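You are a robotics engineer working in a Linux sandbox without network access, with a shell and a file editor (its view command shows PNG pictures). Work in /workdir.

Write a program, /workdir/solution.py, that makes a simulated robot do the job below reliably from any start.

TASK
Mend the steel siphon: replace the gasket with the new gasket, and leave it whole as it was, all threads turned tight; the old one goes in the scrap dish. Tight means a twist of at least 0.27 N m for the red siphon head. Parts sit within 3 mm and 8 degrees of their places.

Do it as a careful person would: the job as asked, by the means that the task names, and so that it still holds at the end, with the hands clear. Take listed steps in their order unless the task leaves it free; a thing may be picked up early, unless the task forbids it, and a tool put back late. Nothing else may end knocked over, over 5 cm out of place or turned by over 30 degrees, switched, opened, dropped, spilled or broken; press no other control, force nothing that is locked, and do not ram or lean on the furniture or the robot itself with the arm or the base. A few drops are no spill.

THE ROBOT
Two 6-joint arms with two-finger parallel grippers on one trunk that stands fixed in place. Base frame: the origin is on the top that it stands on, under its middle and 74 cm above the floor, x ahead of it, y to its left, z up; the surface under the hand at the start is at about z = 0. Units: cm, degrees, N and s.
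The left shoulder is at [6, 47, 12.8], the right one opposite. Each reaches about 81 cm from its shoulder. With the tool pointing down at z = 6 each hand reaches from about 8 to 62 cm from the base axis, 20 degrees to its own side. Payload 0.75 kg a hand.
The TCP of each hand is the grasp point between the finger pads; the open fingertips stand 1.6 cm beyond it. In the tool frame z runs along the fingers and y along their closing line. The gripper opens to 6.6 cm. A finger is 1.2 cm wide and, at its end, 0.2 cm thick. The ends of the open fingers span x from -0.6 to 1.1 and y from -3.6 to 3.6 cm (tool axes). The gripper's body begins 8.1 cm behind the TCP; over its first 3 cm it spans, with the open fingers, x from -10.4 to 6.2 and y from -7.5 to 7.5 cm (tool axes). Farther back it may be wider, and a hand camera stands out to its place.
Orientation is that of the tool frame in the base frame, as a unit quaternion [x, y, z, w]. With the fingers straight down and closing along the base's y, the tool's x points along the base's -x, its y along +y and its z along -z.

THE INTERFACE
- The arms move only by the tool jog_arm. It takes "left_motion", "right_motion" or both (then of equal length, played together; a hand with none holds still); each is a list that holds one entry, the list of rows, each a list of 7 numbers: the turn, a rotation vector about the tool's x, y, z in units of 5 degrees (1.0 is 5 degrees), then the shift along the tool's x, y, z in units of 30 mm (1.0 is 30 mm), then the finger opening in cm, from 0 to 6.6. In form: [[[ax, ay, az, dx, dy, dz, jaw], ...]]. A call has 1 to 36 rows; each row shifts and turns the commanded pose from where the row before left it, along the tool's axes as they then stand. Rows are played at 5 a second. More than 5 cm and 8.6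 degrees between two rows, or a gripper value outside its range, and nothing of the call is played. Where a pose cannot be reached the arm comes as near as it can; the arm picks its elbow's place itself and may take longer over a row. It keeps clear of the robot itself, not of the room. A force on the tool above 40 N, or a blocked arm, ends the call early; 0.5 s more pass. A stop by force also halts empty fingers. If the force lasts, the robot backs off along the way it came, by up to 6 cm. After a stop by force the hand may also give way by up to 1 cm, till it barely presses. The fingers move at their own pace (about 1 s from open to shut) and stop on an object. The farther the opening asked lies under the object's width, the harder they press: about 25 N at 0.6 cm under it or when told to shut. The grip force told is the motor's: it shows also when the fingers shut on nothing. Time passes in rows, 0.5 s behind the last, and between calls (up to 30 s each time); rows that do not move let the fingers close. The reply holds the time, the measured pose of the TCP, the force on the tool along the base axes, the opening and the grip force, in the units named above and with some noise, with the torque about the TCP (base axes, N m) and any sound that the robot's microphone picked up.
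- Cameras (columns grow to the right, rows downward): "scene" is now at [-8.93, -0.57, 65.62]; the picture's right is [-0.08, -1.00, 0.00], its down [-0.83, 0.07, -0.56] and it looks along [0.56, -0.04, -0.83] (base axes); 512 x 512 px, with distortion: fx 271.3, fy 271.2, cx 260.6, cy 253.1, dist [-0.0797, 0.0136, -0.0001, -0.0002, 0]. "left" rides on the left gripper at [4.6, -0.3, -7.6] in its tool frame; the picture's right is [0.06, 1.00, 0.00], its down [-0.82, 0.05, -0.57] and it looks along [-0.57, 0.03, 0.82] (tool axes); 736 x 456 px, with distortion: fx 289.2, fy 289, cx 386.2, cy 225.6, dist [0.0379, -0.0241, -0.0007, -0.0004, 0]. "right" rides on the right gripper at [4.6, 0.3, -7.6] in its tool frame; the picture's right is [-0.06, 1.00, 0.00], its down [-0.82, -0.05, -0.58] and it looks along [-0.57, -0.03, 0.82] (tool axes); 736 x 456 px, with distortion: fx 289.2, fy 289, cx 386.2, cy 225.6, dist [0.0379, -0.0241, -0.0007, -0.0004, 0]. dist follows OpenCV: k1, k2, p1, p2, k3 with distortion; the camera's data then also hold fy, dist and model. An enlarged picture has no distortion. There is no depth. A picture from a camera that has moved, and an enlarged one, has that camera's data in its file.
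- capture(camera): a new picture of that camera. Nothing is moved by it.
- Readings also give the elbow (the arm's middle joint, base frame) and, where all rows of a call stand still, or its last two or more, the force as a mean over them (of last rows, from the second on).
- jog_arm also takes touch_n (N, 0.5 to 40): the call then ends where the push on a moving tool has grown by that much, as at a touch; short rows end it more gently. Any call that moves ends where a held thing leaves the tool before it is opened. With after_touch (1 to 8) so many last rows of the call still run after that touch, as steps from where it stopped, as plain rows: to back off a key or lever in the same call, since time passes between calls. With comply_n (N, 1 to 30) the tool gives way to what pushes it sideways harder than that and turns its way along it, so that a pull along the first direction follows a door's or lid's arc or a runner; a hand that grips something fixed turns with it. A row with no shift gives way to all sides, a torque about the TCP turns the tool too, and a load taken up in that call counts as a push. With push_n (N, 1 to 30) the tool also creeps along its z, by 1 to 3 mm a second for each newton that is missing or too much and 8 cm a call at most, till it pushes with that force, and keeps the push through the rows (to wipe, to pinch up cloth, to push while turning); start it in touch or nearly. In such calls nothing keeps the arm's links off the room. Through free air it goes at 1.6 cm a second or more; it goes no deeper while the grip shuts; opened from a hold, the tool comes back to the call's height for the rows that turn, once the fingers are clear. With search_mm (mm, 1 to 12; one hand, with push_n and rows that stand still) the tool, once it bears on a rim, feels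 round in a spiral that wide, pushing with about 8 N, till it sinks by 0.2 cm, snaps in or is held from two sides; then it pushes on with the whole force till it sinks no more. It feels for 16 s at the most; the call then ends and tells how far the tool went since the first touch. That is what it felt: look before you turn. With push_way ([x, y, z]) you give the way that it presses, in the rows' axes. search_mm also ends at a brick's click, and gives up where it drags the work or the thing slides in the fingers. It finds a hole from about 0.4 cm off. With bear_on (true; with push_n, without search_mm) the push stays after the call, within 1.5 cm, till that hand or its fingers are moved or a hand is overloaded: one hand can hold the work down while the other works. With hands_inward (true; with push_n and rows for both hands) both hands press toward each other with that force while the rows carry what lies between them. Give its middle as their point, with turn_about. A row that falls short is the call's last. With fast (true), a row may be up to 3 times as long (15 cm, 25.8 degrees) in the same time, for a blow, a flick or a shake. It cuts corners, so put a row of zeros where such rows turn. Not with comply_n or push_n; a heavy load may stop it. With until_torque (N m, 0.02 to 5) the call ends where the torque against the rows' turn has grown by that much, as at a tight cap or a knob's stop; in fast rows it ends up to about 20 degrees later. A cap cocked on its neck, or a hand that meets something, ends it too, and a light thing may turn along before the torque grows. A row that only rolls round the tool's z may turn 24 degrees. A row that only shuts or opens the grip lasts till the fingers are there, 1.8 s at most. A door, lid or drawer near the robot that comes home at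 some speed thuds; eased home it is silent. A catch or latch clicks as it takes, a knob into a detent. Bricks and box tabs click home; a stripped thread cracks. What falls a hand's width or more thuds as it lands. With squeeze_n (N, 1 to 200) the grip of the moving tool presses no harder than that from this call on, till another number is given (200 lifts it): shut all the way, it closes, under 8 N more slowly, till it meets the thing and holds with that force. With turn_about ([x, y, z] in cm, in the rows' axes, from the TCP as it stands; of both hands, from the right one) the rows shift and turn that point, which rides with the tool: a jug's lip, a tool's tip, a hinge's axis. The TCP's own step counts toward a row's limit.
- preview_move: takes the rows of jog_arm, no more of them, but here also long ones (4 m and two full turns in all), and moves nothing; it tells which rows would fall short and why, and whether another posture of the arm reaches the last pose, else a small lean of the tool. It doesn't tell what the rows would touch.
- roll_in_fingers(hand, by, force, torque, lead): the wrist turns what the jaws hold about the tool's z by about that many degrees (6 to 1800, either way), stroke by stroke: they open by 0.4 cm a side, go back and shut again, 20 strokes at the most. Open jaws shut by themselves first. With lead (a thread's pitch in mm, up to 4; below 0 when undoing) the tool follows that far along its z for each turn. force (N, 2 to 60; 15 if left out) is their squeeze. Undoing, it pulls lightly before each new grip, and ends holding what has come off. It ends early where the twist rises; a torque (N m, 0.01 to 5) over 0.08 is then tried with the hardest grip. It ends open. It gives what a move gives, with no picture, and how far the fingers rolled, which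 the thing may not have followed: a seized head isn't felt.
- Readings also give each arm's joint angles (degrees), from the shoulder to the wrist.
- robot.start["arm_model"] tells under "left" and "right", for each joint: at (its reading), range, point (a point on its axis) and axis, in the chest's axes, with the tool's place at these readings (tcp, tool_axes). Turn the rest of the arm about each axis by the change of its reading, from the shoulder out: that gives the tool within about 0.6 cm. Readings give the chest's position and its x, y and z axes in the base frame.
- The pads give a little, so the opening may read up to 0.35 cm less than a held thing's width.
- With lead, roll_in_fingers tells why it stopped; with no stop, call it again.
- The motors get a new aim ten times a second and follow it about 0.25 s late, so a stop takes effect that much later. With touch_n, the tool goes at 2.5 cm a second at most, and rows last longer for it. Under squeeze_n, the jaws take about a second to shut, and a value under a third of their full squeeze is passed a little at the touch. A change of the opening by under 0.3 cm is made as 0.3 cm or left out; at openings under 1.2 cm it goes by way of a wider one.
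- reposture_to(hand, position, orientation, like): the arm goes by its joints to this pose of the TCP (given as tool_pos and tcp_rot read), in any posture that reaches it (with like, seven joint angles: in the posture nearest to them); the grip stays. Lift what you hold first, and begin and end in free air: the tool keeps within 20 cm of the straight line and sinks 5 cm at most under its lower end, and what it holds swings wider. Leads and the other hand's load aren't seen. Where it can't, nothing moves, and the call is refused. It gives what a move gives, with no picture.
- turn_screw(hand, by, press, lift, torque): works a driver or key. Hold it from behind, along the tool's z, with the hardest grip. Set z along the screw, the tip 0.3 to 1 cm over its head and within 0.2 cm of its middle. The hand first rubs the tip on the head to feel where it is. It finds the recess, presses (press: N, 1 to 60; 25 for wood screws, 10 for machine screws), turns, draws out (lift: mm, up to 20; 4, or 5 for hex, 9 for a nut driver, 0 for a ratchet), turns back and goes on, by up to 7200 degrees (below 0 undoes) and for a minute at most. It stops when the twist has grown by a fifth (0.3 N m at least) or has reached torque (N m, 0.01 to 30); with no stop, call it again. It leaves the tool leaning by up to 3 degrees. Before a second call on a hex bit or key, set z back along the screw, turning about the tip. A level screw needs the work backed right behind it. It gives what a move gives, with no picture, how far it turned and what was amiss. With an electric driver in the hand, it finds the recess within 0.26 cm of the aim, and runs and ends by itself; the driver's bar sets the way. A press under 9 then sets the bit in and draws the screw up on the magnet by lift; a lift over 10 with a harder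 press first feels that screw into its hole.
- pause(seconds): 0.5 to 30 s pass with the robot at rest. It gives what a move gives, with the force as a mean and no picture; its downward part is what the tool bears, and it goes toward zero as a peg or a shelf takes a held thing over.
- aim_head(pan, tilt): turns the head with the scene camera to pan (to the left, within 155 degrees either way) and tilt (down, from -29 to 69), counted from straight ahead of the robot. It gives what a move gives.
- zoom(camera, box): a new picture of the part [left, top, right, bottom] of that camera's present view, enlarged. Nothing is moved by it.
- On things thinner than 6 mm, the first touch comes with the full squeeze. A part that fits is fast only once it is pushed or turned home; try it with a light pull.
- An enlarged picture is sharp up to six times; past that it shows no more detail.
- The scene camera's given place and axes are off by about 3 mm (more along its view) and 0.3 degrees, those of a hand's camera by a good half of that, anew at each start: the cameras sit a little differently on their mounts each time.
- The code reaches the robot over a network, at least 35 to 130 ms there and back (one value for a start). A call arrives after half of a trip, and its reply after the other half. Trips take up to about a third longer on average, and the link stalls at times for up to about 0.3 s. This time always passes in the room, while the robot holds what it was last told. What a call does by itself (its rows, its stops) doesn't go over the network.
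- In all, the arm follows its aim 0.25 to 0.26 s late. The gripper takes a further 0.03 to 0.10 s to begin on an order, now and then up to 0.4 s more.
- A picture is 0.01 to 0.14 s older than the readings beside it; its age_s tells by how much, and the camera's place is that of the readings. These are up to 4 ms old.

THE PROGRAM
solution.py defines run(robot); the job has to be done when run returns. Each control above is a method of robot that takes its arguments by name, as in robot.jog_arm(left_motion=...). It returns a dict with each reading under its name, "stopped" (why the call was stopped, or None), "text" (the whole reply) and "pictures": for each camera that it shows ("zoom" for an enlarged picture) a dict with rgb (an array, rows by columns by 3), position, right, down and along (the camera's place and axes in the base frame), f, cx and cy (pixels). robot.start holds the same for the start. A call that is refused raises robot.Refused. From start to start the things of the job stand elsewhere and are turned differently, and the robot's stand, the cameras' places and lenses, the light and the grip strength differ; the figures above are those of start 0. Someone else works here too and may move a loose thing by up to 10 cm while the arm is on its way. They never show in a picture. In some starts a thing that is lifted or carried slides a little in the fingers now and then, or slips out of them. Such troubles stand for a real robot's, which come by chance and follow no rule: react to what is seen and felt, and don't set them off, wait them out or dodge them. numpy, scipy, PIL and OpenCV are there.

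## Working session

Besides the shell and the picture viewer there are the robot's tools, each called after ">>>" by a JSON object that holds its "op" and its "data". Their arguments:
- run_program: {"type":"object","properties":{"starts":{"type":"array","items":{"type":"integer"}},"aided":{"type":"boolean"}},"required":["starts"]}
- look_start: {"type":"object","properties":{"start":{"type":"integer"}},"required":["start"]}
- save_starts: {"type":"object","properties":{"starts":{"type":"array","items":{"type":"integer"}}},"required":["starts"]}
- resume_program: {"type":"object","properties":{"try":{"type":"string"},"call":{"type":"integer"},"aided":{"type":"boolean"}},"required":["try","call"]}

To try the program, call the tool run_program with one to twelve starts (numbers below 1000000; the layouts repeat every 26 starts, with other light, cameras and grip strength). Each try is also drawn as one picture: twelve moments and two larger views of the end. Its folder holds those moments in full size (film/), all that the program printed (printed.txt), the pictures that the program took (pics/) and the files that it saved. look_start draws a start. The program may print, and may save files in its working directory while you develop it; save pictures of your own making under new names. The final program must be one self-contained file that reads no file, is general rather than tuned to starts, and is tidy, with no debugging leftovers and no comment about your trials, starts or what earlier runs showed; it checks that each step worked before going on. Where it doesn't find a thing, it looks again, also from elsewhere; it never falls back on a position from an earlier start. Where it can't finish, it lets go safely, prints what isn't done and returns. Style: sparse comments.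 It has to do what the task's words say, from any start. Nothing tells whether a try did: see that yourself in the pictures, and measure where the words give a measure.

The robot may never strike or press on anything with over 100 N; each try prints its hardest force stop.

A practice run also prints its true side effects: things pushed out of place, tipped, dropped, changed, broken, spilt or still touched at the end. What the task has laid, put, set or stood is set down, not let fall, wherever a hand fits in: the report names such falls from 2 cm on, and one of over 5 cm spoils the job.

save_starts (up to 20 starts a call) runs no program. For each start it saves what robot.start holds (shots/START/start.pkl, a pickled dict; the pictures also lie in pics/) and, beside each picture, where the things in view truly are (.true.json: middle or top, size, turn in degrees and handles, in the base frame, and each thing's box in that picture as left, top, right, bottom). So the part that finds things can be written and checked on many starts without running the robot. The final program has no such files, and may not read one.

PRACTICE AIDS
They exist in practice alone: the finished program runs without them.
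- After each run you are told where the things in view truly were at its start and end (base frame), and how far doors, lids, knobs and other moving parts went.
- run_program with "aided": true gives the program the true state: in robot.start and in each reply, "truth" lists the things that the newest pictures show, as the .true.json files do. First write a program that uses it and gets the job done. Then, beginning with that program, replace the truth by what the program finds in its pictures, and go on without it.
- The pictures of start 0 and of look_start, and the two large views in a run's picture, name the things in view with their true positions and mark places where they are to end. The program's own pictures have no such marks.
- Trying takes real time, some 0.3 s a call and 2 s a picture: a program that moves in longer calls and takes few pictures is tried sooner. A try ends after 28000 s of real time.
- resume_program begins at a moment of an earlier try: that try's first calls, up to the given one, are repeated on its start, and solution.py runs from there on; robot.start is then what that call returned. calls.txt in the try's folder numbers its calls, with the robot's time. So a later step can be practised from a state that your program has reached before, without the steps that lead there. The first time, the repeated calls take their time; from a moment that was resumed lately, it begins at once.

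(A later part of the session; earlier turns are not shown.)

>>> {"op": "run_program", "data": {"starts": [142,145,148,149,152,153,154,155,156,157,158,159]}}

```text
start 142: the program ran to its end; ended at 940 s after 662 calls; force stops 0; side effects: none; picture: runs/051_start142/film.png
truly, at the start (base frame, cm): new gasket middle [18.8, 15.5, 0.8], turned -143.0 degrees; red siphon head middle [20.6, 4.5, 21.1], turned -90.0 degrees; scrap dish top [7.0, -21.4, 0.4], turned -102.0 degrees; tube stand middle [25.6, 25.0, 3.8], turned -90.0 degrees; steel siphon bottle middle [20.6, 5.0, 9.3], turned -90.0 degrees; leaflet middle [43.2, 38.6, 13.3], turned -85.0 degrees
truly, at the end (base frame, cm): red siphon head middle [20.3, 4.5, 21.1], turned -83.0 degrees; gasket middle [7.4, -22.1, 1.2], turned 30.0 degrees; scrap dish top [7.0, -21.4, 0.4], turned -102.0 degrees; leaflet middle [43.2, 38.6, 13.3], turned -85.0 degrees; tube stand middle [25.6, 25.0, 3.8], turned -90.0 degrees
The gasket is replaced, the head is tight and the old gasket is in the dish.

start 145: the program ran to its end; ended at 921 s after 686 calls; force stops 0; side effects: none; picture: runs/051_start145/film.png
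truly, at the start (base frame, cm): new gasket middle [5.9, 31.3, 0.8], turned -154.0 degrees; red siphon head middle [25.6, 9.5, 21.1], turned -90.0 degrees; scrap dish top [14.3, -15.7, 0.4], turned -75.0 degrees; tube stand middle [30.6, 30.0, 3.8], turned -90.0 degrees; leaflet middle [50.7, 40.0, 13.3], turned -96.0 degrees; steel siphon bottle middle [25.6, 10.0, 9.3], turned -90.0 degrees
truly, at the end (base frame, cm): red siphon head middle [25.6, 9.5, 21.1], turned -89.0 degrees; gasket middle [14.4, -16.0, 1.2], turned -73.0 degrees; scrap dish top [14.3, -15.7, 0.4], turned -75.0 degrees; leaflet middle [50.7, 40.0, 13.3], turned -96.0 degrees; tube stand middle [30.6, 30.0, 3.8], turned -90.0 degrees
The gasket is replaced, the head is tight and the old gasket is in the dish.

start 148: the program ran to its end; ended at 936 s after 692 calls; force stops 0; side effects: none; picture: runs/051_start148/film.png
truly, at the start (base frame, cm): new gasket middle [7.5, 27.5, 0.8], turned 150.0 degrees; red siphon head middle [20.6, -0.5, 21.1], turned -90.0 degrees; scrap dish top [23.1, -21.0, 0.4], turned -54.0 degrees; steel siphon bottle middle [20.6, 0.0, 9.3], turned -90.0 degrees; tube stand middle [25.6, 20.0, 3.8], turned -90.0 degrees; leaflet middle [41.8, 30.2, 13.3], turned -89.0 degrees; scrap dish middle [23.1, -21.0, 1.3], turned -54.0 degrees
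truly, at the end (base frame, cm): red siphon head middle [20.3, -0.5, 21.1], turned -96.0 degrees; gasket middle [23.0, -21.3, 1.2], turned 134.0 degrees; scrap dish top [23.1, -21.0, 0.4], turned -54.0 degrees; leaflet middle [41.8, 30.2, 13.3], turned -89.0 degrees; tube stand middle [25.6, 20.0, 3.8], turned -90.0 degrees; scrap dish middle [23.1, -21.0, 1.3], turned -54.0 degrees
The gasket is replaced, the head is tight and the old gasket is in the dish.

start 149: the program ran to its end; ended at 969 s after 680 calls; force stops 0; side effects: none; picture: runs/051_start149/film.png
truly, at the start (base frame, cm): new gasket middle [21.7, 18.1, 0.8], turned -74.0 degrees; red siphon head middle [30.6, 4.5, 21.1], turned -90.0 degrees; scrap dish top [15.9, -10.8, 0.4], turned -81.0 degrees; steel siphon bottle middle [30.6, 5.0, 9.3], turned -90.0 degrees; tube stand middle [35.6, 25.0, 3.8], turned -90.0 degrees; scrap dish middle [15.9, -10.8, 1.3], turned -81.0 degrees
truly, at the end (base frame, cm): red siphon head middle [30.3, 4.3, 21.1], turned -84.0 degrees; gasket middle [16.0, -11.0, 1.2], turned -132.0 degrees; scrap dish top [15.9, -10.7, 0.4], turned -81.0 degrees; leaflet middle [59.2, 43.4, 13.3], turned -92.0 degrees; tube stand middle [35.6, 25.0, 3.8], turned -90.0 degrees
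While taking the old gasket out: the old gasket has swung in the fingers.
The gasket is replaced, the head is tight and the old gasket is in the dish.

start 152: the program ran to its end; ended at 986 s after 686 calls; force stops 0; side effects: none; picture: runs/051_start152/film.png
truly, at the start (base frame, cm): new gasket middle [25.1, 16.3, 0.8], turned 109.0 degrees; red siphon head middle [25.6, 4.5, 21.1], turned -90.0 degrees; scrap dish top [23.4, -13.5, 0.4], turned -52.0 degrees; steel siphon bottle middle [25.6, 5.0, 9.3], turned -90.0 degrees; tube stand middle [30.6, 25.0, 3.8], turned -90.0 degrees; scrap dish middle [23.4, -13.5, 1.3], turned -52.0 degrees
truly, at the end (base frame, cm): red siphon head middle [25.8, 4.8, 21.1], turned -88.0 degrees; gasket middle [23.5, -13.4, 1.2], turned -115.0 degrees; scrap dish top [23.4, -13.4, 0.4], turned -52.0 degrees; leaflet middle [50.5, 45.3, 13.3], turned -95.0 degrees; tube stand middle [30.6, 25.0, 3.8], turned -90.0 degrees
The gasket is replaced, the head is tight and the old gasket is in the dish.

start 153: the program ran to its end; ended at 958 s after 678 calls; force stops 0; side effects: none; picture: runs/051_start153/film.png
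truly, at the start (base frame, cm): new gasket middle [-0.1, 28.3, 0.8], turned 123.0 degrees; red siphon head middle [20.6, 9.5, 21.1], turned -90.0 degrees; scrap dish top [22.0, -7.9, 0.4], turned -107.0 degrees; leaflet middle [45.9, 39.2, 13.3], turned -82.0 degrees; tube stand middle [25.6, 30.0, 3.8], turned -90.0 degrees; steel siphon bottle middle [20.6, 10.0, 9.3], turned -90.0 degrees
truly, at the end (base frame, cm): red siphon head middle [20.5, 9.5, 21.1], turned -88.0 degrees; gasket middle [22.1, -8.1, 1.2], turned 150.0 degrees; scrap dish top [22.0, -7.9, 0.4], turned -107.0 degrees; leaflet middle [45.9, 39.2, 13.3], turned -82.0 degrees; tube stand middle [25.6, 30.0, 3.8], turned -90.0 degrees
The gasket is replaced, the head is tight and the old gasket is in the dish.

start 154: the program ran to its end; ended at 1006 s after 714 calls; force stops 0; side effects: none; picture: runs/051_start154/film.png
truly, at the start (base frame, cm): new gasket middle [14.5, 28.5, 0.8], turned 126.0 degrees; red siphon head middle [20.6, 9.5, 21.1], turned -90.0 degrees; scrap dish top [25.5, -19.9, 0.4], turned -86.0 degrees; leaflet middle [45.0, 38.0, 13.3], turned -99.0 degrees; tube stand middle [25.6, 30.0, 3.8], turned -90.0 degrees; steel siphon bottle middle [20.6, 10.0, 9.3], turned -90.0 degrees; scrap dish middle [25.5, -19.9, 1.3], turned -86.0 degrees
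truly, at the end (base frame, cm): red siphon head middle [20.5, 9.5, 21.1], turned -90.0 degrees; gasket middle [25.1, -20.5, 1.2], turned 166.0 degrees; scrap dish top [25.5, -19.9, 0.4], turned -86.0 degrees; leaflet middle [45.0, 38.0, 13.3], turned -99.0 degrees; tube stand middle [25.6, 30.0, 3.8], turned -90.0 degrees; scrap dish middle [25.5, -19.9, 1.3], turned -86.0 degrees
The gasket is replaced, the head is tight and the old gasket is in the dish.

start 155: the program ran to its end; ended at 992 s after 688 calls; force stops 0; side effects: none; picture: runs/051_start155/film.png
truly, at the start (base frame, cm): new gasket middle [7.8, 17.0, 0.8], turned -41.0 degrees; red siphon head middle [20.6, 9.5, 21.1], turned -90.0 degrees; scrap dish top [12.0, -19.0, 0.4], turned -104.0 degrees; leaflet middle [46.5, 34.9, 13.3], turned -98.0 degrees; tube stand middle [25.6, 30.0, 3.8], turned -90.0 degrees; steel siphon bottle middle [20.6, 10.0, 9.3], turned -90.0 degrees
truly, at the end (base frame, cm): red siphon head middle [20.7, 9.4, 21.1], turned -92.0 degrees; gasket middle [11.8, -19.2, 1.2], turned 50.0 degrees; scrap dish top [12.0, -19.0, 0.4], turned -104.0 degrees; leaflet middle [46.5, 34.9, 13.3], turned -98.0 degrees; tube stand middle [25.6, 30.0, 3.8], turned -90.0 degrees
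The gasket is replaced, the head is tight and the old gasket is in the dish.

start 156: the program ran to its end; ended at 1031 s after 726 calls; force stops 0; side effects: none; picture: runs/051_start156/film.png
truly, at the start (base frame, cm): new gasket middle [18.1, 18.8, 0.8], turned 129.0 degrees; red siphon head middle [25.6, 4.5, 21.1], turned -90.0 degrees; scrap dish top [19.2, -22.6, 0.4], turned -63.0 degrees; steel siphon bottle middle [25.6, 5.0, 9.3], turned -90.0 degrees; tube stand middle [30.6, 25.0, 3.8], turned -90.0 degrees; leaflet middle [52.9, 38.8, 13.3], turned -93.0 degrees; scrap dish middle [19.2, -22.6, 1.3], turned -63.0 degrees
truly, at the end (base frame, cm): red siphon head middle [25.7, 4.7, 21.1], turned -85.0 degrees; gasket middle [19.1, -22.8, 1.2], turned -60.0 degrees; scrap dish top [19.2, -22.5, 0.4], turned -63.0 degrees; leaflet middle [52.9, 38.8, 13.3], turned -93.0 degrees; tube stand middle [30.6, 25.0, 3.8], turned -90.0 degrees; scrap dish middle [19.2, -22.5, 1.3], turned -63.0 degrees
While taking the head off: the head slipped out of the left hand.
The gasket is replaced, the head is tight and the old gasket is in the dish.

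start 157: the program ran to its end; ended at 527 s after 372 calls; force stops 0; side effects: none; picture: runs/051_start157/film.png
truly, at the start (base frame, cm): new gasket middle [6.2, 17.7, 0.8], turned 121.0 degrees; red siphon head middle [25.6, 4.5, 21.1], turned -90.0 degrees; scrap dish top [14.2, -13.2, 0.4], turned -84.0 degrees; tube stand middle [30.6, 25.0, 3.8], turned -90.0 degrees; steel siphon bottle middle [25.6, 5.0, 9.3], turned -90.0 degrees; leaflet middle [50.8, 39.6, 13.3], turned -83.0 degrees
truly, at the end (base frame, cm): new gasket middle [6.2, 17.7, 0.8], turned 121.0 degrees; white dip tube middle [26.0, 5.2, 11.9], turned -91.0 degrees; brass valve middle [26.0, 5.2, 21.0], turned -91.0 degrees; valve spring middle [26.0, 5.2, 21.8], turned -91.0 degrees; red siphon head middle [18.2, 17.5, 3.8], turned -17.0 degrees; gasket middle [11.6, 7.3, 0.8], turned 143.0 degrees; scrap dish top [14.2, -13.2, 0.4], turned -84.0 degrees; leaflet middle [50.8, 39.6, 13.3], turned -83.0 degrees; tube stand middle [30.6, 25.0, 3.8], turned -90.0 degrees
While taking the old gasket out: there is no free place for the old gasket.
While taking the old gasket out: there is no free place for the old gasket.
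While taking the old gasket out: there is no free place for the old gasket.
While taking the old gasket out: there is no free place for the old gasket.
While taking the old gasket out: there is no free place for the old gasket.
While taking the old gasket out: there is no free place for the old gasket.
Not done: taking the old gasket out, fitting the new gasket, putting the dip tube back, putting the head on, tightening the head, putting the old gasket in the dish.

start 158: the program ran to its end; ended at 922 s after 641 calls; force stops 0; side effects: none; picture: runs/051_start158/film.png
truly, at the start (base frame, cm): new gasket middle [17.9, 27.2, 0.8], turned 113.0 degrees; red siphon head middle [30.6, 9.5, 21.1], turned -90.0 degrees; scrap dish top [13.0, -9.7, 0.4], turned -92.0 degrees; tube stand middle [35.6, 30.0, 3.8], turned -90.0 degrees; steel siphon bottle middle [30.6, 10.0, 9.3], turned -90.0 degrees; leaflet middle [55.7, 42.3, 13.3], turned -84.0 degrees
truly, at the end (base frame, cm): red siphon head middle [30.6, 9.6, 21.1], turned -87.0 degrees; gasket middle [12.9, -10.0, 1.2], turned -143.0 degrees; scrap dish top [13.0, -9.7, 0.4], turned -92.0 degrees; leaflet middle [55.7, 42.3, 13.3], turned -84.0 degrees; tube stand middle [35.6, 30.0, 3.8], turned -90.0 degrees
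The gasket is replaced, the head is tight and the old gasket is in the dish.

start 159: the program ran to its end; ended at 986 s after 651 calls; force stops 0; side effects: none; picture: runs/051_start159/film.png
truly, at the start (base frame, cm): new gasket middle [4.9, 20.2, 0.8], turned -54.0 degrees; red siphon head middle [20.6, 9.5, 21.1], turned -90.0 degrees; scrap dish top [20.2, -22.3, 0.4], turned -89.0 degrees; steel siphon bottle middle [20.6, 10.0, 9.3], turned -90.0 degrees; leaflet middle [45.9, 32.8, 13.3], turned -100.0 degrees; tube stand middle [25.6, 30.0, 3.8], turned -90.0 degrees; scrap dish middle [20.2, -22.3, 1.3], turned -89.0 degrees
truly, at the end (base frame, cm): red siphon head middle [20.4, 9.4, 21.1], turned -92.0 degrees; gasket middle [20.3, -22.4, 1.2], turned -83.0 degrees; scrap dish top [20.2, -22.3, 0.4], turned -89.0 degrees; leaflet middle [45.9, 32.8, 13.3], turned -100.0 degrees; tube stand middle [25.6, 30.0, 3.8], turned -90.0 degrees; scrap dish middle [20.2, -22.3, 1.3], turned -89.0 degrees
The gasket is replaced, the head is tight and the old gasket is in the dish.
```

View /workdir/runs/051_start157/film.png

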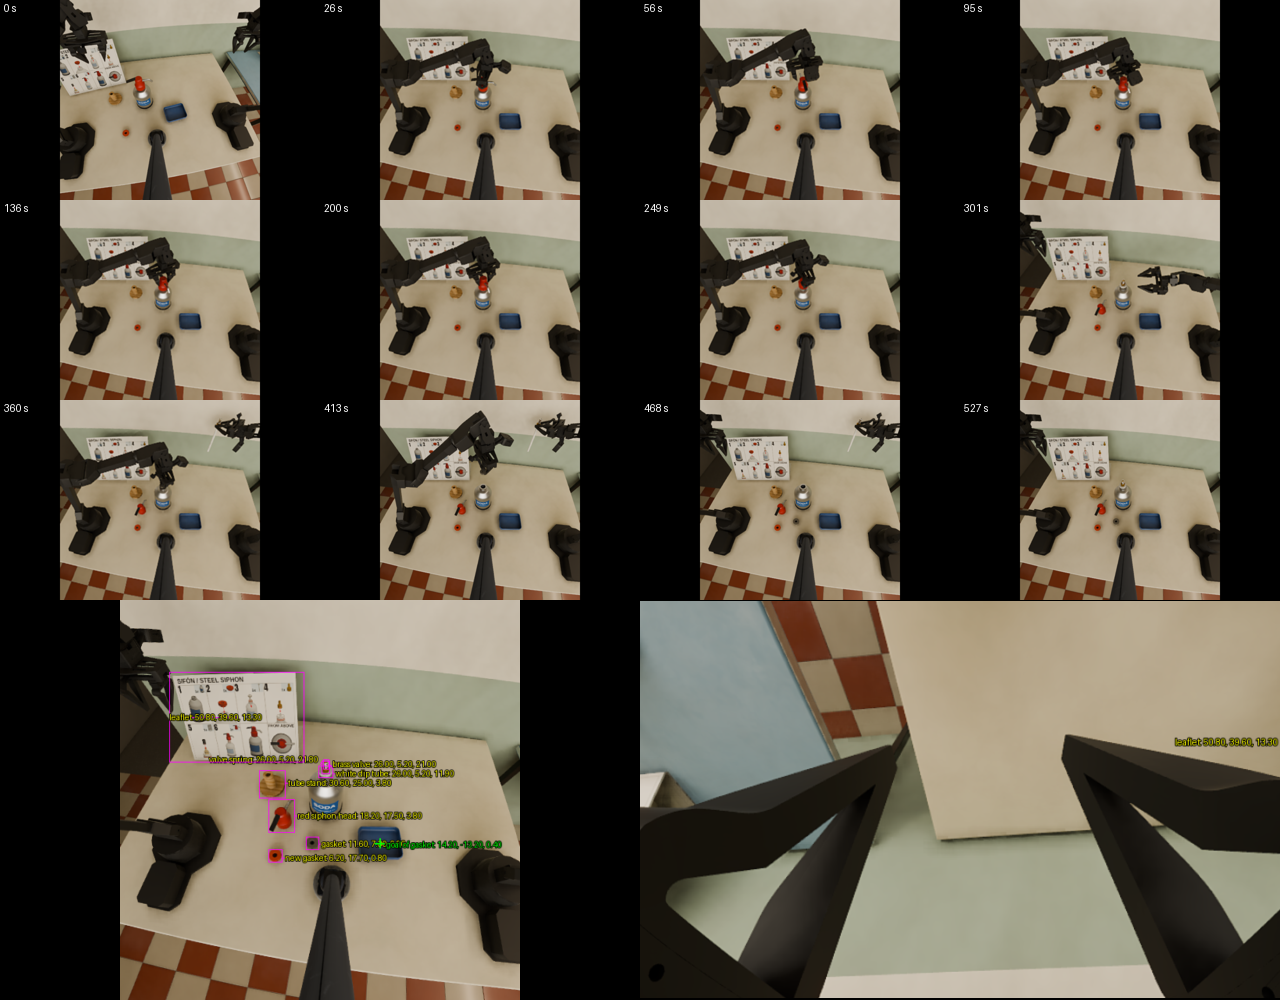

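```bash
cd /workdir; cat src/d_world.py
```

```text
LOOSE, STEADY = 1.0, 0.3  # how far a thing on the table may be from where it was seen
SCENE = (0.2,) * 6
LEVEL_WRIST = (-80, -35)  # forearm roll and wrist bend for a level hand with its camera on top


class World:
    """Knows where the things are, measures them in pictures and finds free ways between them."""

    def __init__(self, robot):
        self.link = Link(robot)
        self.left, self.right = self.arms = self.link.arms
        self.bottle = Thing('bottle', BOTTLE, ('blue', 0, 5, 50))
        self.head = Thing('head', HEAD, ('red', 4, 12, 50), range(0, 360, 30), width=5.1)
        self.tube = Thing('dip tube', TUBE, width=3.5)
        self.old = Thing('old gasket', [gasket_shape('grey')], ('hole', 1.4, 0.3, 4), width=3.2)
        self.new = Thing('new gasket', [gasket_shape('red')], ('red', 1.2, 4, 20), width=3.2)
        self.stand = Thing('tube stand', STAND, ('wood', 2, 30, 120))
        self.dish = Thing('scrap dish', DISH, ('blue', 1.5, 70, 220), range(0, 180, 30))
        self.things = [self.bottle, self.head, self.tube, self.old, self.new, self.stand, self.dish]
        self.fixtures = [(shape, np.zeros(3), EYE) for shape in MAST]
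        self.fixtures += [(ARM_BASE, arm.chain.points[0] * FLAT, EYE) for arm in self.arms]
        self.clutter = self.bare = self.hidden = np.zeros((0, 3))
        self.tried = []
        self.scene, self.scene_error = View(robot.start['pictures']['scene']), np.zeros(3)

    def known(self):
        return [thing for thing in self.things if thing.p is not None]

    def overview(self, point=None, radius=14):
        """A picture of the scene camera, enlarged around a point if one is given."""
        view = self.link.picture('scene', None if point is None else self.scene.box(point, radius))
        view.p = view.p - self.scene_error
        if point is None:
            self.scene = view
        return view

    def match(self, views, things, sought, spreads, reach, guess=np.zeros(6)):
        """Fits the poses in `spreads` to pictures; gives their changes and the worst agreement among the sought.

        The search begins with the first sought thing shifted and turned by `guess`.
        """
        owners = [thing for thing in things for _ in thing.shapes]
        robot = {arm: arm.bodies(arm.q + arm.offsets, arm.gap) for arm in self.arms}
        covers = [[body for arm in self.arms if arm is not view.arm for body in robot[arm]] for view in views]
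        guess = np.outer([owner is next(iter(sought)) for owner in spreads], guess)

        def model(x):
            changes = dict(zip(spreads, guess + x.reshape(-1, 6)))
            bodies = [body for thing in things for body in thing.bodies(changes)]
            placed = [view.arm.placed(view, changes.get(view.arm, 0)) if view.arm
                      else view.shifted(changes.get(view, np.zeros(6))) for view in views]
            return [(view, bodies + cover) for view, cover in zip(placed, covers)]

        spread = np.concatenate(list(spreads.values()), dtype=float)
        groups = {thing: [k for k, owner in enumerate(owners) if owner is thing] for thing in things}
        x = rough_fit(model, spread, [groups[thing] for thing in things if thing in spreads], reach) if reach else None
        x, agreeing, wanted = fit(model, spread, x=x)
        agreement = min(agreeing[groups[thing]].sum() / max(wanted[groups[thing]].sum(), 14) for thing in sought)
        return dict(zip(spreads, guess + x.reshape(-1, 6))), agreement

    def gauge(self, views, sought, reach=1.0, least=0.55, guesses=(np.zeros(6),)):
        """Measures the sought things (thing: spread), and with them the arms' offsets."""
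        spreads = {thing: thing.play(STEADY) for thing in self.known() if thing.on is None}
        spreads.update({thing.on: thing.on.doubt() for thing in sought if thing.on in self.arms})
        for view in views:
            spreads[view.arm or view] = view.arm.doubt() if view.arm else SCENE
        best = None, 0
        for guess in guesses:
            match = self.match(views, self.known(), sought, {**spreads, **sought}, reach, guess)
            if best[0] is None or match[1] > best[1] + 0.03:
                best = match
            if best[1] > 0.78:
                break
        if best[1] < least:
            raise Miss(f'the {" and the ".join(thing.name for thing in sought)} did not show as expected')
        for owner, change in best[0].items():
            if owner not in views:
                owner.adopt(change)

    def spot(self, thing, view, within=np.inf):
        """Looks for a thing in one picture, up to some distance from its last place."""
        last, best, found = copy(thing), -np.inf, None
        others = [other for other in self.known() if other is not thing]
        tips = STANCES if thing is self.head and not thing.on else (0,)
        for p in [thing.p] if thing.on else self.candidates(thing, view, others):
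            moved = 0 if last.p is None else norm(p - last.p)
            for tip, yaw in product(tips, thing.yaws) if moved < within else ():
                if tip:
                    thing.lay(p, yaw, tip)
                else:
                    thing.put(thing.on, p, yaw)
                spreads = {thing: (0, 0, 0, 0, 0, 15), view: SCENE} if thing.on else {thing: thing.play(LOOSE)}
                changes, agreement = self.match([view], [thing] + others, [thing], spreads, 0 if thing.on else 2.5)
                agreement -= 0.12 * (thing is self.old or tip != 0)  # these are more easily mistaken
                score = agreement - 0.005 * min(moved, 10)
                if agreement > 0.7 and score > best:
                    thing.adopt(changes[thing])
                    best, found = score, copy(thing)
        kept = found or last
        thing.p, thing.R, thing.tip = kept.p, kept.R, kept.tip
        return found is not None

    def candidates(self, thing, view, others):
        """Places within reach where a patch of the thing's colour shows that nothing else accounts for."""
        view = view.arm.placed(view) if view.arm else view
        others = [other for other in others if other is not self.dish and other.on is not thing]
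        bodies = self.fixtures + [body for other in others for body in other.bodies()]
        bodies += [body for arm in self.arms for body in arm.bodies(arm.q + arm.offsets, arm.gap)]
        for patch in view.blobs(*thing.patch):
            p = patch * FLAT + UP * DISH_FLOOR * (thing is not self.dish and self.over_dish(patch))
            near = p[0] > -16 and abs(p[1]) < 60 and min(norm((p - arm.chain.shoulder) * FLAT) for arm in self.arms) < 72
            bare = not np.any(np.linalg.norm(self.clutter - p, axis=1) < 2)
            covered = stuff_at(view, bodies, view.project([patch]))[1][0] < norm(patch - view.p)
            apart = all(norm(p - other.p) > (6.8 if other is self.bottle else 3.2) for other in others if other.on is None)
            if near and bare and apart and not covered:
                yield p

    def over_dish(self, p):
        return self.dish.p is not None and bool(np.all(abs((p - self.dish.p) @ self.dish.R)[:2] < (6, 4.5)))

    def viewpoints(self):
        free = [arm for arm in self.arms if arm.held is not self.tube]
        for arm in free:
            self.rest(arm)
        yield self.overview()
        if self.bottle.p is not None:
            yield self.overview(self.bottle.p, 25)
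        for arm in free:
            inward = -np.sign(arm.chain.shoulder[1])
            for distance, azimuth in ((42, 45), (42, 75), (26, 75), (26, 30)):
                p = arm.chain.shoulder * FLAT + distance * toward(inward * azimuth) + UP * self.travel_height(arm)
                with suppress(Miss):
                    self.travel(arm, self.plan(arm, [(p, tool_axes(inward * azimuth))]))
                    yield arm.look()
            self.rest(arm)

    def find(self, thing):
        """Looks for a thing with the scene camera, and then from above with the hands' cameras."""
        for view in self.viewpoints():
            if self.spot(thing, view):
                if view.arm:
                    with suppress(Miss):
                        self.gauge([view], {thing: thing.play(3 * LOOSE)}, 4)
                    self.rest(view.arm)
                return
        raise Miss(f'the {thing.name} was not found')

    def look_round(self):
        """Notes what has been moved on the table; gives the things that were seen."""
        view, seen = self.overview(), []
        for thing in self.known():
            if thing.on is None:
                agreement = self.match([view], self.known(), [thing], {thing: thing.play(STEADY), view: SCENE}, 0)[1]
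                if agreement > 0.7 or self.spot(thing, view, 16):
                    seen.append(thing)
        return seen

    def sight_bottle(self, spread):
        """A close view of the bottle from the scene camera, and how far from its known place it shows there."""
        view = self.overview(self.bottle.p + UP * 8)
        changes, agreement = self.match([view], self.known(), [self.bottle], {self.bottle: spread, view: SCENE}, 2.0)
        if agreement < 0.4:
            raise Miss('the bottle did not show as expected')
        return view.shifted(changes[view]), changes[self.bottle][:3]

    def align_scene(self):
        """Shifts the scene camera, and what it has found, to agree with where a hand has measured the bottle."""
        shift = self.sight_bottle(self.bottle.play(LOOSE))[1]
        self.scene_error = self.scene_error + shift
        for thing in self.known():
            if thing.on is None and thing is not self.bottle:
                thing.p = thing.p - shift

    def bottle_lifted(self):
        """Whether the bottle has come up with what was lifted off it."""
        return self.sight_bottle((0.15, 0.15, 2, 0, 0, 0))[1][2] > 1.2

    def neck_empty(self):
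        """Whether the bottle's mouth shows dark inside its rim, as it does without a gasket."""
        view, shift = self.sight_bottle(self.bottle.play(LOOSE))
        circle = np.array([toward(angle) for angle in range(0, 360, 15)])
        uv = view.project(self.bottle.p + shift + UP * RIM + np.multiply.outer([0.9, 1.6], circle))
        mouth, rim = np.median(view.sample('light', uv), axis=1)
        return mouth < 0.55 * rim

    def label_heading(self):
        """Which way the bottle's label faces; a hand may hide one end of it."""
        view, shift = self.sight_bottle(self.bottle.play(LOOSE))
        view = view.moved(view.p - shift, view.R)
        angles = heading(view.p - self.bottle.p) + np.arange(-70, 71)
        points = [[self.bottle.p + 5.22 * toward(angle) + UP * z for z in np.arange(5, 10, 0.25)] for angle in angles]
        u, v = np.clip(view.project(points).round().astype(int), 0, view.size - 1).T
        blue, seen = view.mask('blue')[v, u].mean(0) > 0.25, view.mask('black')[v, u].mean(0) < 0.3
        middles = np.arange(angles[0] - 30, angles[-1] + 30)
        misfit = ((abs(angles - middles[:, None]) < LABEL / 2) != blue) @ seen.astype(int)
        best = middles[misfit <= misfit.min() + 1]
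        if (blue & seen).sum() < 20 or np.ptp(best) > 12:
            raise Miss("the bottle's label did not show")
        return best.mean()

    def map_table(self, view):
        """Notes where the table is seen to be bare, where something unknown stands, and what the siphon hides."""
        light = view.smooth.mean(2)
        dark = (view.smooth / view.table).max(2) < 0.5
        robot = cv2.dilate(cv2.morphologyEx(dark.astype(np.uint8), cv2.MORPH_OPEN, square(7)), square(17)) > 0
        edges = cv2.erode(light, square(5)) < 0.72 * cv2.dilate(light, square(5))
        lines = light < 0.87 * cv2.morphologyEx(light, cv2.MORPH_CLOSE, square(7))
        edges, lines = (cv2.dilate(mask.astype(np.uint8), square(7)) > 0 for mask in (edges, lines))
        cells = np.mgrid[-12:66:1.5, -66:72:1.5, 0:1].reshape(3, -1).T
        uv = view.project(cells)
        near = np.vstack([np.zeros(2)] + [size * toward(angle)[:2] for size in (4, 8, 12) for angle in range(0, 360, 45)])
        behind = {thing: np.any([stuff_at(view, thing.bodies(), uv + d)[0] != '' for d in near], axis=0)
                  for thing in self.known()}
        u, v = np.clip(uv.round().astype(int), 0, view.size - 1).T
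        unseen = robot[v, u] | ~view.shows(uv) | np.any(list(behind.values()), axis=0)
        self.clutter, self.bare = cells[lines[v, u] & ~unseen], cells[~edges[v, u] & ~unseen]
        self.hidden = cells[(behind[self.bottle] | behind[self.head]) & (cells[:, 0] > self.bottle.p[0] + 8)]

    def obstacles(self, arm, ignored=()):
        """Points on everything that an arm has to keep clear of."""
        other = self.right if arm is self.left else self.left
        bodies = self.fixtures + other.bodies(other.q + other.offsets, other.gap)
        bodies += [body for thing in self.known() if thing not in ignored and thing.on is not arm for body in thing.bodies()]
        return np.vstack([surface(bodies)] + [self.clutter + UP * z for z in (2, 8, 14, 20, 26)])

    @staticmethod
    def clearance(arm, q, gap, points):
        bodies = arm.bodies(q, gap)[:-1]
        over_table = min((shape.corners @ axes.T + p)[:, 2].min() for shape, p, axes in bodies[2:])
        points = points[np.linalg.norm(points - bodies[0][1], axis=1) < 45]
        return min(over_table + 0.5, *(shape.distance((points - p) @ axes) for shape, p, axes in bodies))

    def plan(self, arm, poses, ignored=(), gap=OPEN, watched=None, least=0.8):
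        """The true joint angles for the best of some poses: roomy, upright, and leaving a point in the scene camera's view."""
        points, ranked, best = self.obstacles(arm, ignored), [], (-np.inf, None)
        for p, R in poses:
            q = arm.chain.posture(p, R)
            if q is None or abs(q[3]) > 95 or q[4] < 15 or abs(q[5]) > (135 if R[2, 2] < -0.72 else 162):
                continue
            cost = abs(q[5]) / 120 + abs(q[3]) / 60 + 5 * np.sqrt(max(1 + R[2, 2], 0))
            if watched is not None:
                uv = self.scene.project([watched + 2 * toward(angle) + UP * z for angle in range(0, 360, 60) for z in (-2, 0, 2)])
                cost += 4 * np.mean(stuff_at(self.scene, arm.bodies(arm.backed(q, 2), gap), uv)[0] != '')
            room = self.clearance(arm, q, gap, points)
            if room > least:
                ranked.append((min(room, 3.5) - cost, cost, q))
        for score, cost, q in sorted(ranked, key=lambda entry: -entry[0]):
            if score <= best[0]:
                break
            above = arm.backed(q, 6)
            way = [q, arm.backed(q, 3)] + [arm.raised(above, z) for z in np.linspace(0, self.travel_height(arm), 8)]
            way += list(np.linspace(way[-1], self.folded(arm), 21)[1:5])
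            room = min(self.clearance(arm, step, gap, points) for step in way)
            if room > least and min(room, 3.5) - cost > best[0]:
                best = min(room, 3.5) - cost, q
        if best[1] is None:
            raise Miss(f'the {arm.side} hand has no free way to its goal')
        return best[1]

    def free_places(self, arm, takers, room):
        """Bare places on the table, those with most room and in easy reach of the takers first."""
        x, y, _ = self.bare.T
        cells = self.bare[(x > -4) & (x < self.bottle.p[0] + 8) & (abs(y) < 50)]
        points = np.vstack([self.obstacles(arm), self.hidden])
        free = KDTree(points[points[:, 2] < 19, :2]).query(cells[:, :2])[0]
        score = np.minimum(free, room) - 0.4 * np.maximum(4 - cells[:, 0], 0)
        for taker in takers:
            distance = np.linalg.norm((cells - taker.chain.shoulder) * FLAT, axis=1)
            easy = 42 if len(takers) == 1 else 52
            score -= (0.4 if taker is arm else 0.2) * np.maximum(distance - easy, 0) + 0.4 * np.maximum(28 - distance, 0)
        score -= 0.02 * np.linalg.norm(cells - self.bottle.p, axis=1) + 100 * (free < 0.55 * room)
        for place in self.tried:
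            score -= 5 * (np.linalg.norm(cells - place, axis=1) < 8)
        for _ in range(12):
            if score.max() < -50:
                break
            place = cells[np.argmax(score)]
            yield place
            score[np.linalg.norm(cells - place, axis=1) < 3.5] = -100

    def travel_height(self, arm):
        return 31 + 6 * (arm.held is self.head and self.head.R[2, 2] > -0.8)  # held aslant, the head swings low

    def travel(self, arm, q):
        """Goes up, over everything and down to the true joint angles q."""
        height = self.travel_height(arm)
        start, end = arm.raised(arm.aim + arm.offsets, height), arm.raised(q, height)
        arm.line(*arm.chain.pose(start))
        if start[4] * end[4] < 0:
            # Rows cannot take the wrist through its straight posture.
            level, down = self.folded(arm, True), self.folded(arm)
            for via in [level, 0.45 * level + 0.55 * down, down][::int(np.sign(end[4]))]:
                (arm.swing if via[4] * arm.aim[4] > 0 else arm.reposture)(via - arm.offsets)
        arm.swing(end - arm.offsets)
        arm.line(*arm.chain.pose(q))

    @staticmethod
    def folded(arm, level=False):
        """The arm's place of rest ahead of its shoulder, with the hand pointing down or level."""
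        p = arm.chain.shoulder * FLAT + UP * 34
        if level:
            return arm.chain.posture(p + 38 * toward(15), tool_axes(40, 15, 180), LEVEL_WRIST)
        return arm.chain.posture(p + 24 * toward(0), tool_axes(0))

    def go(self, arm, q):
        if np.abs(q - arm.aim - arm.offsets).max() > 5:
            self.travel(arm, q)

    def rest(self, arm):
        self.go(arm, self.folded(arm))
```

```bash
cd /workdir; ls runs/051_start157 | head -30; wc -l runs/051_start157/debug.txt; tail -60 runs/051_start157/debug.txt | cut -c1-220
```

```text
calls.txt
debug.txt
film
film.png
g0018.jpg
g0022.jpg
g0044.jpg
g0064.jpg
g0085.jpg
g0104.jpg
g0125.jpg
g0146.jpg
g0167.jpg
g0191.jpg
g0221.jpg
g0224.jpg
g0230.jpg
g0241.jpg
g0244.jpg
g0302.jpg
g0328.jpg
g0335.jpg
g0342.jpg
g0362.jpg
gauges.pkl
log.pkl
pics
printed.txt
solution.py
268 runs/051_start157/debug.txt
284 plan left [11.66 -0.21  2.15] [ 83.  31.  85.   0.  64. -67.] tilt 0 0.1s
284 noplan right [12.33  0.    2.35]
284 plan left [28.62 -9.13  2.18] [68. 57. 36.  0. 80.  8.] tilt 6 0.1s
284 noplan right [28.83 -9.    2.35]
284 plan left [6.01 8.6  2.15] [ 90.  16. 110.   0.  54.  -0.] tilt 0 0.1s
284 noplan right [6.33 9.   2.35]
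284 noplan left [15.4   9.01  2.15]
284 plan left [23.72 -6.29  2.15] [ 72.  50.  51.   0.  80. -64.] tilt 0 0.1s
284 noplan right [24.33 -6.    2.35]
284 noplan left [ 31.65 -11.42   2.11]
284 plan left [-3.21 13.84  2.15] [ 106.   11.  119.   -0.   51. -134.] tilt 0 0.1s
284 noplan right [-2.67 13.5   2.35]
284 noplan left [ 28.63 -14.26   2.06]
284 noplan left [ 1.9  10.51  2.15]
284 noplan left [  0.42 -13.27   2.14]
While taking the old gasket out: there is no free place for the old gasket.
288 STEP taking the old gasket out 413 22:55:37
289 plan left [11.61  4.59  2.15] [  83.   23.   98.   -0.   58. -112.] tilt 0 0.1s
289 noplan right [12.33  4.5   2.35]
289 plan left [10.71  8.66  2.15] [ 83.  17. 109.   0.  54.  23.] tilt 0 0.1s
289 noplan right [10.83  9.    2.35]
289 plan left [11.66 -0.21  2.15] [ 83.  31.  85.   0.  64. -67.] tilt 0 0.1s
289 noplan right [12.33  0.    2.35]
289 noplan left [28.83 -8.82  2.16]
289 noplan left [6.4  9.01 2.15]
289 noplan left [15.4   9.01  2.15]
289 noplan left [24.4  -5.99  2.15]
289 noplan left [ 31.65 -11.42   2.11]
289 plan left [-3.21 13.84  2.15] [ 106.   11.  119.   -0.   51. -134.] tilt 0 0.1s
289 noplan right [-2.67 13.5   2.35]
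289 noplan left [ 28.63 -14.26   2.06]
289 noplan left [ 1.9  10.51  2.15]
289 noplan left [  0.42 -13.27   2.14]
289 plan left [11.61  4.59  2.15] [  83.   23.   98.   -0.   58. -112.] tilt 0 0.1s
289 noplan right [12.33  4.5   2.35]
289 plan left [10.71  8.66  2.15] [ 83.  17. 109.   0.  54.  23.] tilt 0 0.1s
289 noplan right [10.83  9.    2.35]
289 plan left [11.66 -0.21  2.15] [ 83.  31.  85.   0.  64. -67.] tilt 0 0.1s
289 noplan right [12.33  0.    2.35]
289 plan left [28.62 -9.13  2.18] [68. 57. 36.  0. 80.  8.] tilt 6 0.1s
289 noplan right [28.83 -9.    2.35]
289 plan left [6.01 8.6  2.15] [ 90.  16. 110.   0.  54.  -0.] tilt 0 0.1s
289 noplan right [6.33 9.   2.35]
289 noplan left [15.4   9.01  2.15]
289 plan left [23.72 -6.29  2.15] [ 72.  50.  51.   0.  80. -64.] tilt 0 0.1s
289 noplan right [24.33 -6.    2.35]
289 noplan left [ 31.65 -11.42   2.11]
289 plan left [-3.21 13.84  2.15] [ 106.   11.  119.   -0.   51. -134.] tilt 0 0.1s
289 noplan right [-2.67 13.5   2.35]
289 noplan left [ 28.63 -14.26   2.06]
289 noplan left [ 1.9  10.51  2.15]
289 noplan left [  0.42 -13.27   2.14]
While taking the old gasket out: there is no free place for the old gasket.
294 plan left [11.61  7.59  2.15] [  82.   19.  106.   -0.   55. -113.] tilt 0 0.1s
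302 gauge* 0.82 bottle[.02 .13 0 0 0 0] left[-.35 -.19 -.42 .02 0 -.12] old[.13 -.01 .01 1.47 7.21 0]
328 gauge 0.86 bottle[0 -.08 0 0 0 0] right[.20 -.46 .42 .21 .29 -.37] dip[-.06 .01 .06 0 -.15 -.04]
335 gauge 0.83 bottle[.05 .01 0 0 0 0] right[.02 -.04 0 .08 .02 -.17] dip[-.02 0 .03 0 .03 -.16]
342 gauge 0.87 bottle[.01 .02 0 0 0 0] right[.01 -.01 .01 .03 0 -.11] dip[0 0 -.01 0 -.04 .02]
362 gauge 0.75 bottle[.07 .11 0 0 0 0] right[.03 .04 -.16 .94 -.21 -1.59] dip[.03 0 -.74 0 0 0]
Not done: taking the old gasket out, fitting the new gasket, putting the dip tube back, putting the head on, tightening the head, putting the old gasket in the dish.
```

```bash
cd /workdir; cat dev/state.py; echo ------; cat dev/t.py; echo ------; cat dev/harness.py; echo ------; cat dev/plantest.py | head -60; echo; diff <(sed -n '/def plan(self/,/def free_places/p' dev/src_046/d_world.py) <(sed -n '/def plan(self/,/def free_places/p' src/d_world.py)
```

```text
exec(open('/workdir/dev/t.py').read())
import collections,os
def runs(*pre): return [n for n in sorted(os.listdir('/workdir/runs')) if n.startswith(pre) and os.path.exists(f'/workdir/runs/{n}/gauges.pkl')]
def world(name):
    st,log=rlog(name); G=pickle.load(open(f'/workdir/runs/{name}/gauges.pkl','rb'))
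    class Rb: Refused=KeyError; start=st
    j=Job(Rb)
    def restore(g,arms=True):
        own={None:None,'left':j.left,'right':j.right,**{t.name:t for t in j.things}}
        for t in j.things: on,t.p,t.R,t.squash=g['things'][t.name]; t.on=own[on]
        for a,s in zip(j.arms,g['arms']):
            a.offsets,a.q,a.gauged_at,h,a.aim=s[:5]; a.held=own[h]; a.camera=a.camera.moved(*s[5:7])
        j.link.state.update(g['state'])
    restore(G[0]); i=[k for k,(n,kw,r) in enumerate(log) if kw.get('camera')=='scene'][0]
    j.scene=pic(log,i); j.map_table(j.scene); j.first_mark,j.label=90,0
    return j,log,G,restore
def at_rest(j):
    for a in j.arms: a.q=a.aim=j.folded(a); a.offsets=np.zeros(6)
------
import json,pickle,glob,sys,time
for _f in sorted(glob.glob('/workdir/src/[a-z]_*.py')): exec(compile(open(_f).read(),_f,'exec'))
from PIL import Image
np.set_printoptions(precision=2,suppress=True,linewidth=200)
def load(f):
    f=f.rsplit('.',1)[0] if f.endswith(('.png','.json')) else f
    d=json.load(open(f+'.json')); d['rgb']=np.array(Image.open(f+'.png').convert('RGB')); return View(d)
def truth(s):
    return {t['name']:{'centre':t.get('top'),**t} for t in json.load(open(f'/workdir/shots/{s}/pics/000_scene.true.json'))['things']}
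def draw(v,bodies,s=2,reach=None,box=None):
    o=Outline(v,bodies)
    im=cv2.resize(v.rgb,None,fx=s,fy=s,interpolation=cv2.INTER_CUBIC)
    for u in (o.uv+0.5)*s-0.5: cv2.circle(im,(int(round(u[0])),int(round(u[1]))),1,(0,255,0),-1)
    if reach:
        for u in (o.seek(reach).uv+0.5)*s-0.5: cv2.circle(im,(int(round(u[0])),int(round(u[1]))),1,(255,0,255),-1)
    if box is not None: im=im[max(0,int(box[1]*s)):int(box[3]*s),max(0,int(box[0]*s)):int(box[2]*s)]
    return im
def grid(ims,out='/workdir/pics/m.png',cols=2):
    W=max(i.shape[1] for i in ims);H=max(i.shape[0] for i in ims)
    M=np.zeros((H*((len(ims)+cols-1)//cols),W*cols,3),np.uint8)
    for j,i in enumerate(ims): M[H*(j//cols):H*(j//cols)+i.shape[0],W*(j%cols):W*(j%cols)+i.shape[1]]=i
    Image.fromarray(M).save(out)
def logged(run):
    return pickle.load(open(glob.glob(f'/workdir/runs/{run:03d}_*/log.pkl')[0],'rb'))
def pic(log,i):
    return View(list(log[i][2]['pictures'].values())[0])
class Replay:
    """a robot whose state can be set to a moment of a log"""
    Refused=KeyError
    def __init__(s,run): s.start,s.log=logged(run); s.i=0
    def capture(s,**k):
        d={}
        for n,kw,r in s.log[:s.i+1]:
            if not isinstance(r,str): d.update(r)
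        return d
    zoom=capture
def dots(im,v,P,s=1,col=(0,255,255)):
    P=P[(P-v.p)@v.R[2]>1]
    for u in (v.project(P)+0.5)*s-0.5:
        if abs(u).max()<5000: cv2.circle(im,(int(round(u[0])),int(round(u[1]))),1,col,-1)
    return im
def replay(run,upto,src=None):
    """runs the run's own solution on its log up to a call; gives the job and the placed views of its gauges"""
    import types,os,io,contextlib
    d=glob.glob(f'/workdir/runs/{run:03d}_*')[0]; text=open(d+'/solution.py').read().split('import time as _time')[0]
    ns={}; exec(text,ns); st,log=logged(run); got={}
    class Stop(BaseException): pass
    class Rb:
        start=st; Refused=KeyError; n=0
        def __getattr__(s,name):
            def call(**k):
                if s.n>=min(upto,len(log)): raise Stop
                assert log[s.n][0]==name,(s.n,name,log[s.n][0]); s.n+=1; r=log[s.n-1][2]
                if isinstance(r,str): raise KeyError(r)
                return r
            return call
    rb=Rb(); G=ns['World'].gauge; keep={}
    def g(self,views,sought,*a,**k):
        import copy as C
        keep['job']=self; n=rb.n
        snap=lambda: ({t.name:(t.on,None if t.p is None else t.p.copy(),t.R.copy(),t.squash) for t in self.things},[(x.offsets.copy(),x.q.copy(),x.gauged_at,x.held,x.aim) for x in self.arms],dict(self.link.state))
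        got[n]=dict(views=views,sought=sought,args=(a,k),before=snap())
        try: return G(self,views,sought,*a,**k)
        finally: got[n]['after']=snap(); got[n]['placed']=[v.arm.placed(v) if v.arm else v for v in views]
    ns['World'].gauge=g
    with contextlib.suppress(Stop,ns['Miss']),contextlib.redirect_stdout(io.StringIO()): ns['run'](rb)
    ns['World'].gauge=G
    return keep['job'],got,ns
def restore(job,snap):
    for t in job.things: t.on,t.p,t.R,t.squash=snap[0][t.name]
    for a,s in zip(job.arms,snap[1]): a.offsets,a.q,a.gauged_at,a.held,a.aim=s
    job.link.state=dict(snap[2])
def rlog(name): return pickle.load(open(f'/workdir/runs/{name}/log.pkl','rb'))
def rows(name,a,b,side='left'):
    log=rlog(name)[1]
    for i in range(a,min(b,len(log))):
        n,kw,r=log[i]
        if isinstance(r,str): print(i,'REFUSED',r[:150])
        elif side+'_motion' in kw:
            m=np.array(kw[side+'_motion'][0]); print(i,len(m),'rot',(m[:,:3].sum(0)*5).round().astype(int),'sh',(m[:,3:6].sum(0)*3).round(1),'gap',r[side+'_finger_gap'],'F',r[side+'_ft_force'],'Mz',r[side+'_moment'][2],'p',r[side+'_tool_pos'],'STOP'*bool(r['stopped']))
------


import pickle as _pickle
_run = run


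class _Dev:
    def __init__(self, robot):
        self.robot, self.Refused, self.log, self.old = robot, robot.Refused, [], []
        self.start = robot.start
        if RESUME:
            self.start, old = _pickle.load(open(f'/workdir/runs/{RESUME[0]}/log.pkl', 'rb'))
            self.old = old[:RESUME[1]]

    def count(self):
        return len(self.log)

    def __getattr__(self, name):
        def call(**kw):
            n = len(self.log)
            if n < len(self.old):
                assert self.old[n][0] == name, (n, self.old[n][0], name)
                r = self.old[n][2]
                if n == len(self.old) - 1:
                    print('---- live from here')
            else:
                try:
                    r = getattr(self.robot, name)(**kw)
                except self.Refused as e:
                    r = e.args[0]
            self.log.append((name, kw, r))
            if isinstance(r, str):
                raise self.Refused(r)
            return r
        return call


def run(robot):
    d = _Dev(robot)
    try:
        _run(d)
    finally:
        _pickle.dump(_GAUGES, open('gauges.pkl', 'wb'))
        _pickle.dump((d.start, d.log), open('log.pkl', 'wb'))
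------
exec(open('/workdir/dev/t.py').read())
class Rb: pass
for s in map(int,sys.argv[1:]):
    T=truth(s); r=Rb(); r.start=pickle.load(open(f'/workdir/shots/{s}/start.pkl','rb')); w=Job(r); v=w.scene; L,R=w.arms
    w.head.put(w.bottle,UP*HEAD_TIGHT)
    for th in (w.bottle,w.head,w.dish,w.stand,w.new):
        if not w.spot(th,v): print('nospot',th.name); th.put(None,np.array(T['new gasket']['centre'])*FLAT)
    w.map_table(v)
    for a in w.arms: a.q=a.aim=w.folded(a)
    out=[s,round(w.head.yaw)]; t0=time.time()
    tilt=lambda a,q: round(np.degrees(np.arccos(-a.chain.pose(q)[1][2,2]*.99999)))
    def show(a,q,ign=(),gap=6.6): return f'{a.chain.pose(q)[0].round().astype(int)[:2]} t{tilt(a,q)} j{q[3:].round().astype(int)} c{w.clearance(a,q,gap,w.obstacles(a,ign)):.1f}'
    w.look_round=lambda: []; w.first_mark=-90; w.label=180
    def sd(arm,place,q):
        th=arm.held; out.append(th.name[0].upper()+show(arm,q)); th.put(None,place,w.yaw_at(arm,q)); arm.held=None
    w.set_down=sd
    def attempt(f):
        try: f()
        except Miss as m: out.append('NONE:'+str(m))
    w.head.on,w.head.p,w.head.R=L,np.array([0,0,2.8]),tool_axes(0).T@turn(UP*180); L.held=w.head; w.tube.put(w.bottle,UP*FLANGE)
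    attempt(lambda: w.park(L,[L]))
    qa=R.chain.posture(*w.level_pose(0.5,38),LEVEL_WRIST); R.q=qa-40*np.eye(6)[0]; w.tube.p=None
    w.old.on,w.old.p,w.old.R=L,np.array([.33,0,2.5]),tool_axes(0).T; L.held=w.old
    attempt(lambda: w.park(L,w.arms))
    attempt(lambda: out.append('N'+show(L,w.plan_grasp(L,w.new),[w.new],5.2)))
    w.new.p=None
    attempt(lambda: out.append('H'+show(L,w.plan_grasp(L,w.head),[w.head])))
    w.head.put(w.bottle,UP*HEAD_TIGHT,90)
    attempt(lambda: out.append('R'+show(R,w.plan_grasp(R,w.old),[w.old],5.2)))
    qr=w.plan_grasp(R,w.old); w.old.on,w.old.p,w.old.R=R,np.array([.33,0,2.35]),tool_axes(0).T; R.held=w.old
    attempt(lambda: out.append('D'+show(R,w.plan_carry(R,w.dish.p+0.4*UP))))
    print(*out,round(time.time()-t0))

6c6
<             if q is None or q[4] < 15 or abs(q[5]) > 135:
---
>             if q is None or abs(q[3]) > 95 or q[4] < 15 or abs(q[5]) > (135 if R[2, 2] < -0.72 else 162):
19c19,20
<             way = [q, arm.backed(q, 3)] + [arm.raised(above, z) for z in np.linspace(0, TRAVEL_HEIGHT, 8)]
---
>             way = [q, arm.backed(q, 3)] + [arm.raised(above, z) for z in np.linspace(0, self.travel_height(arm), 8)]
>             way += list(np.linspace(way[-1], self.folded(arm), 21)[1:5])
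```

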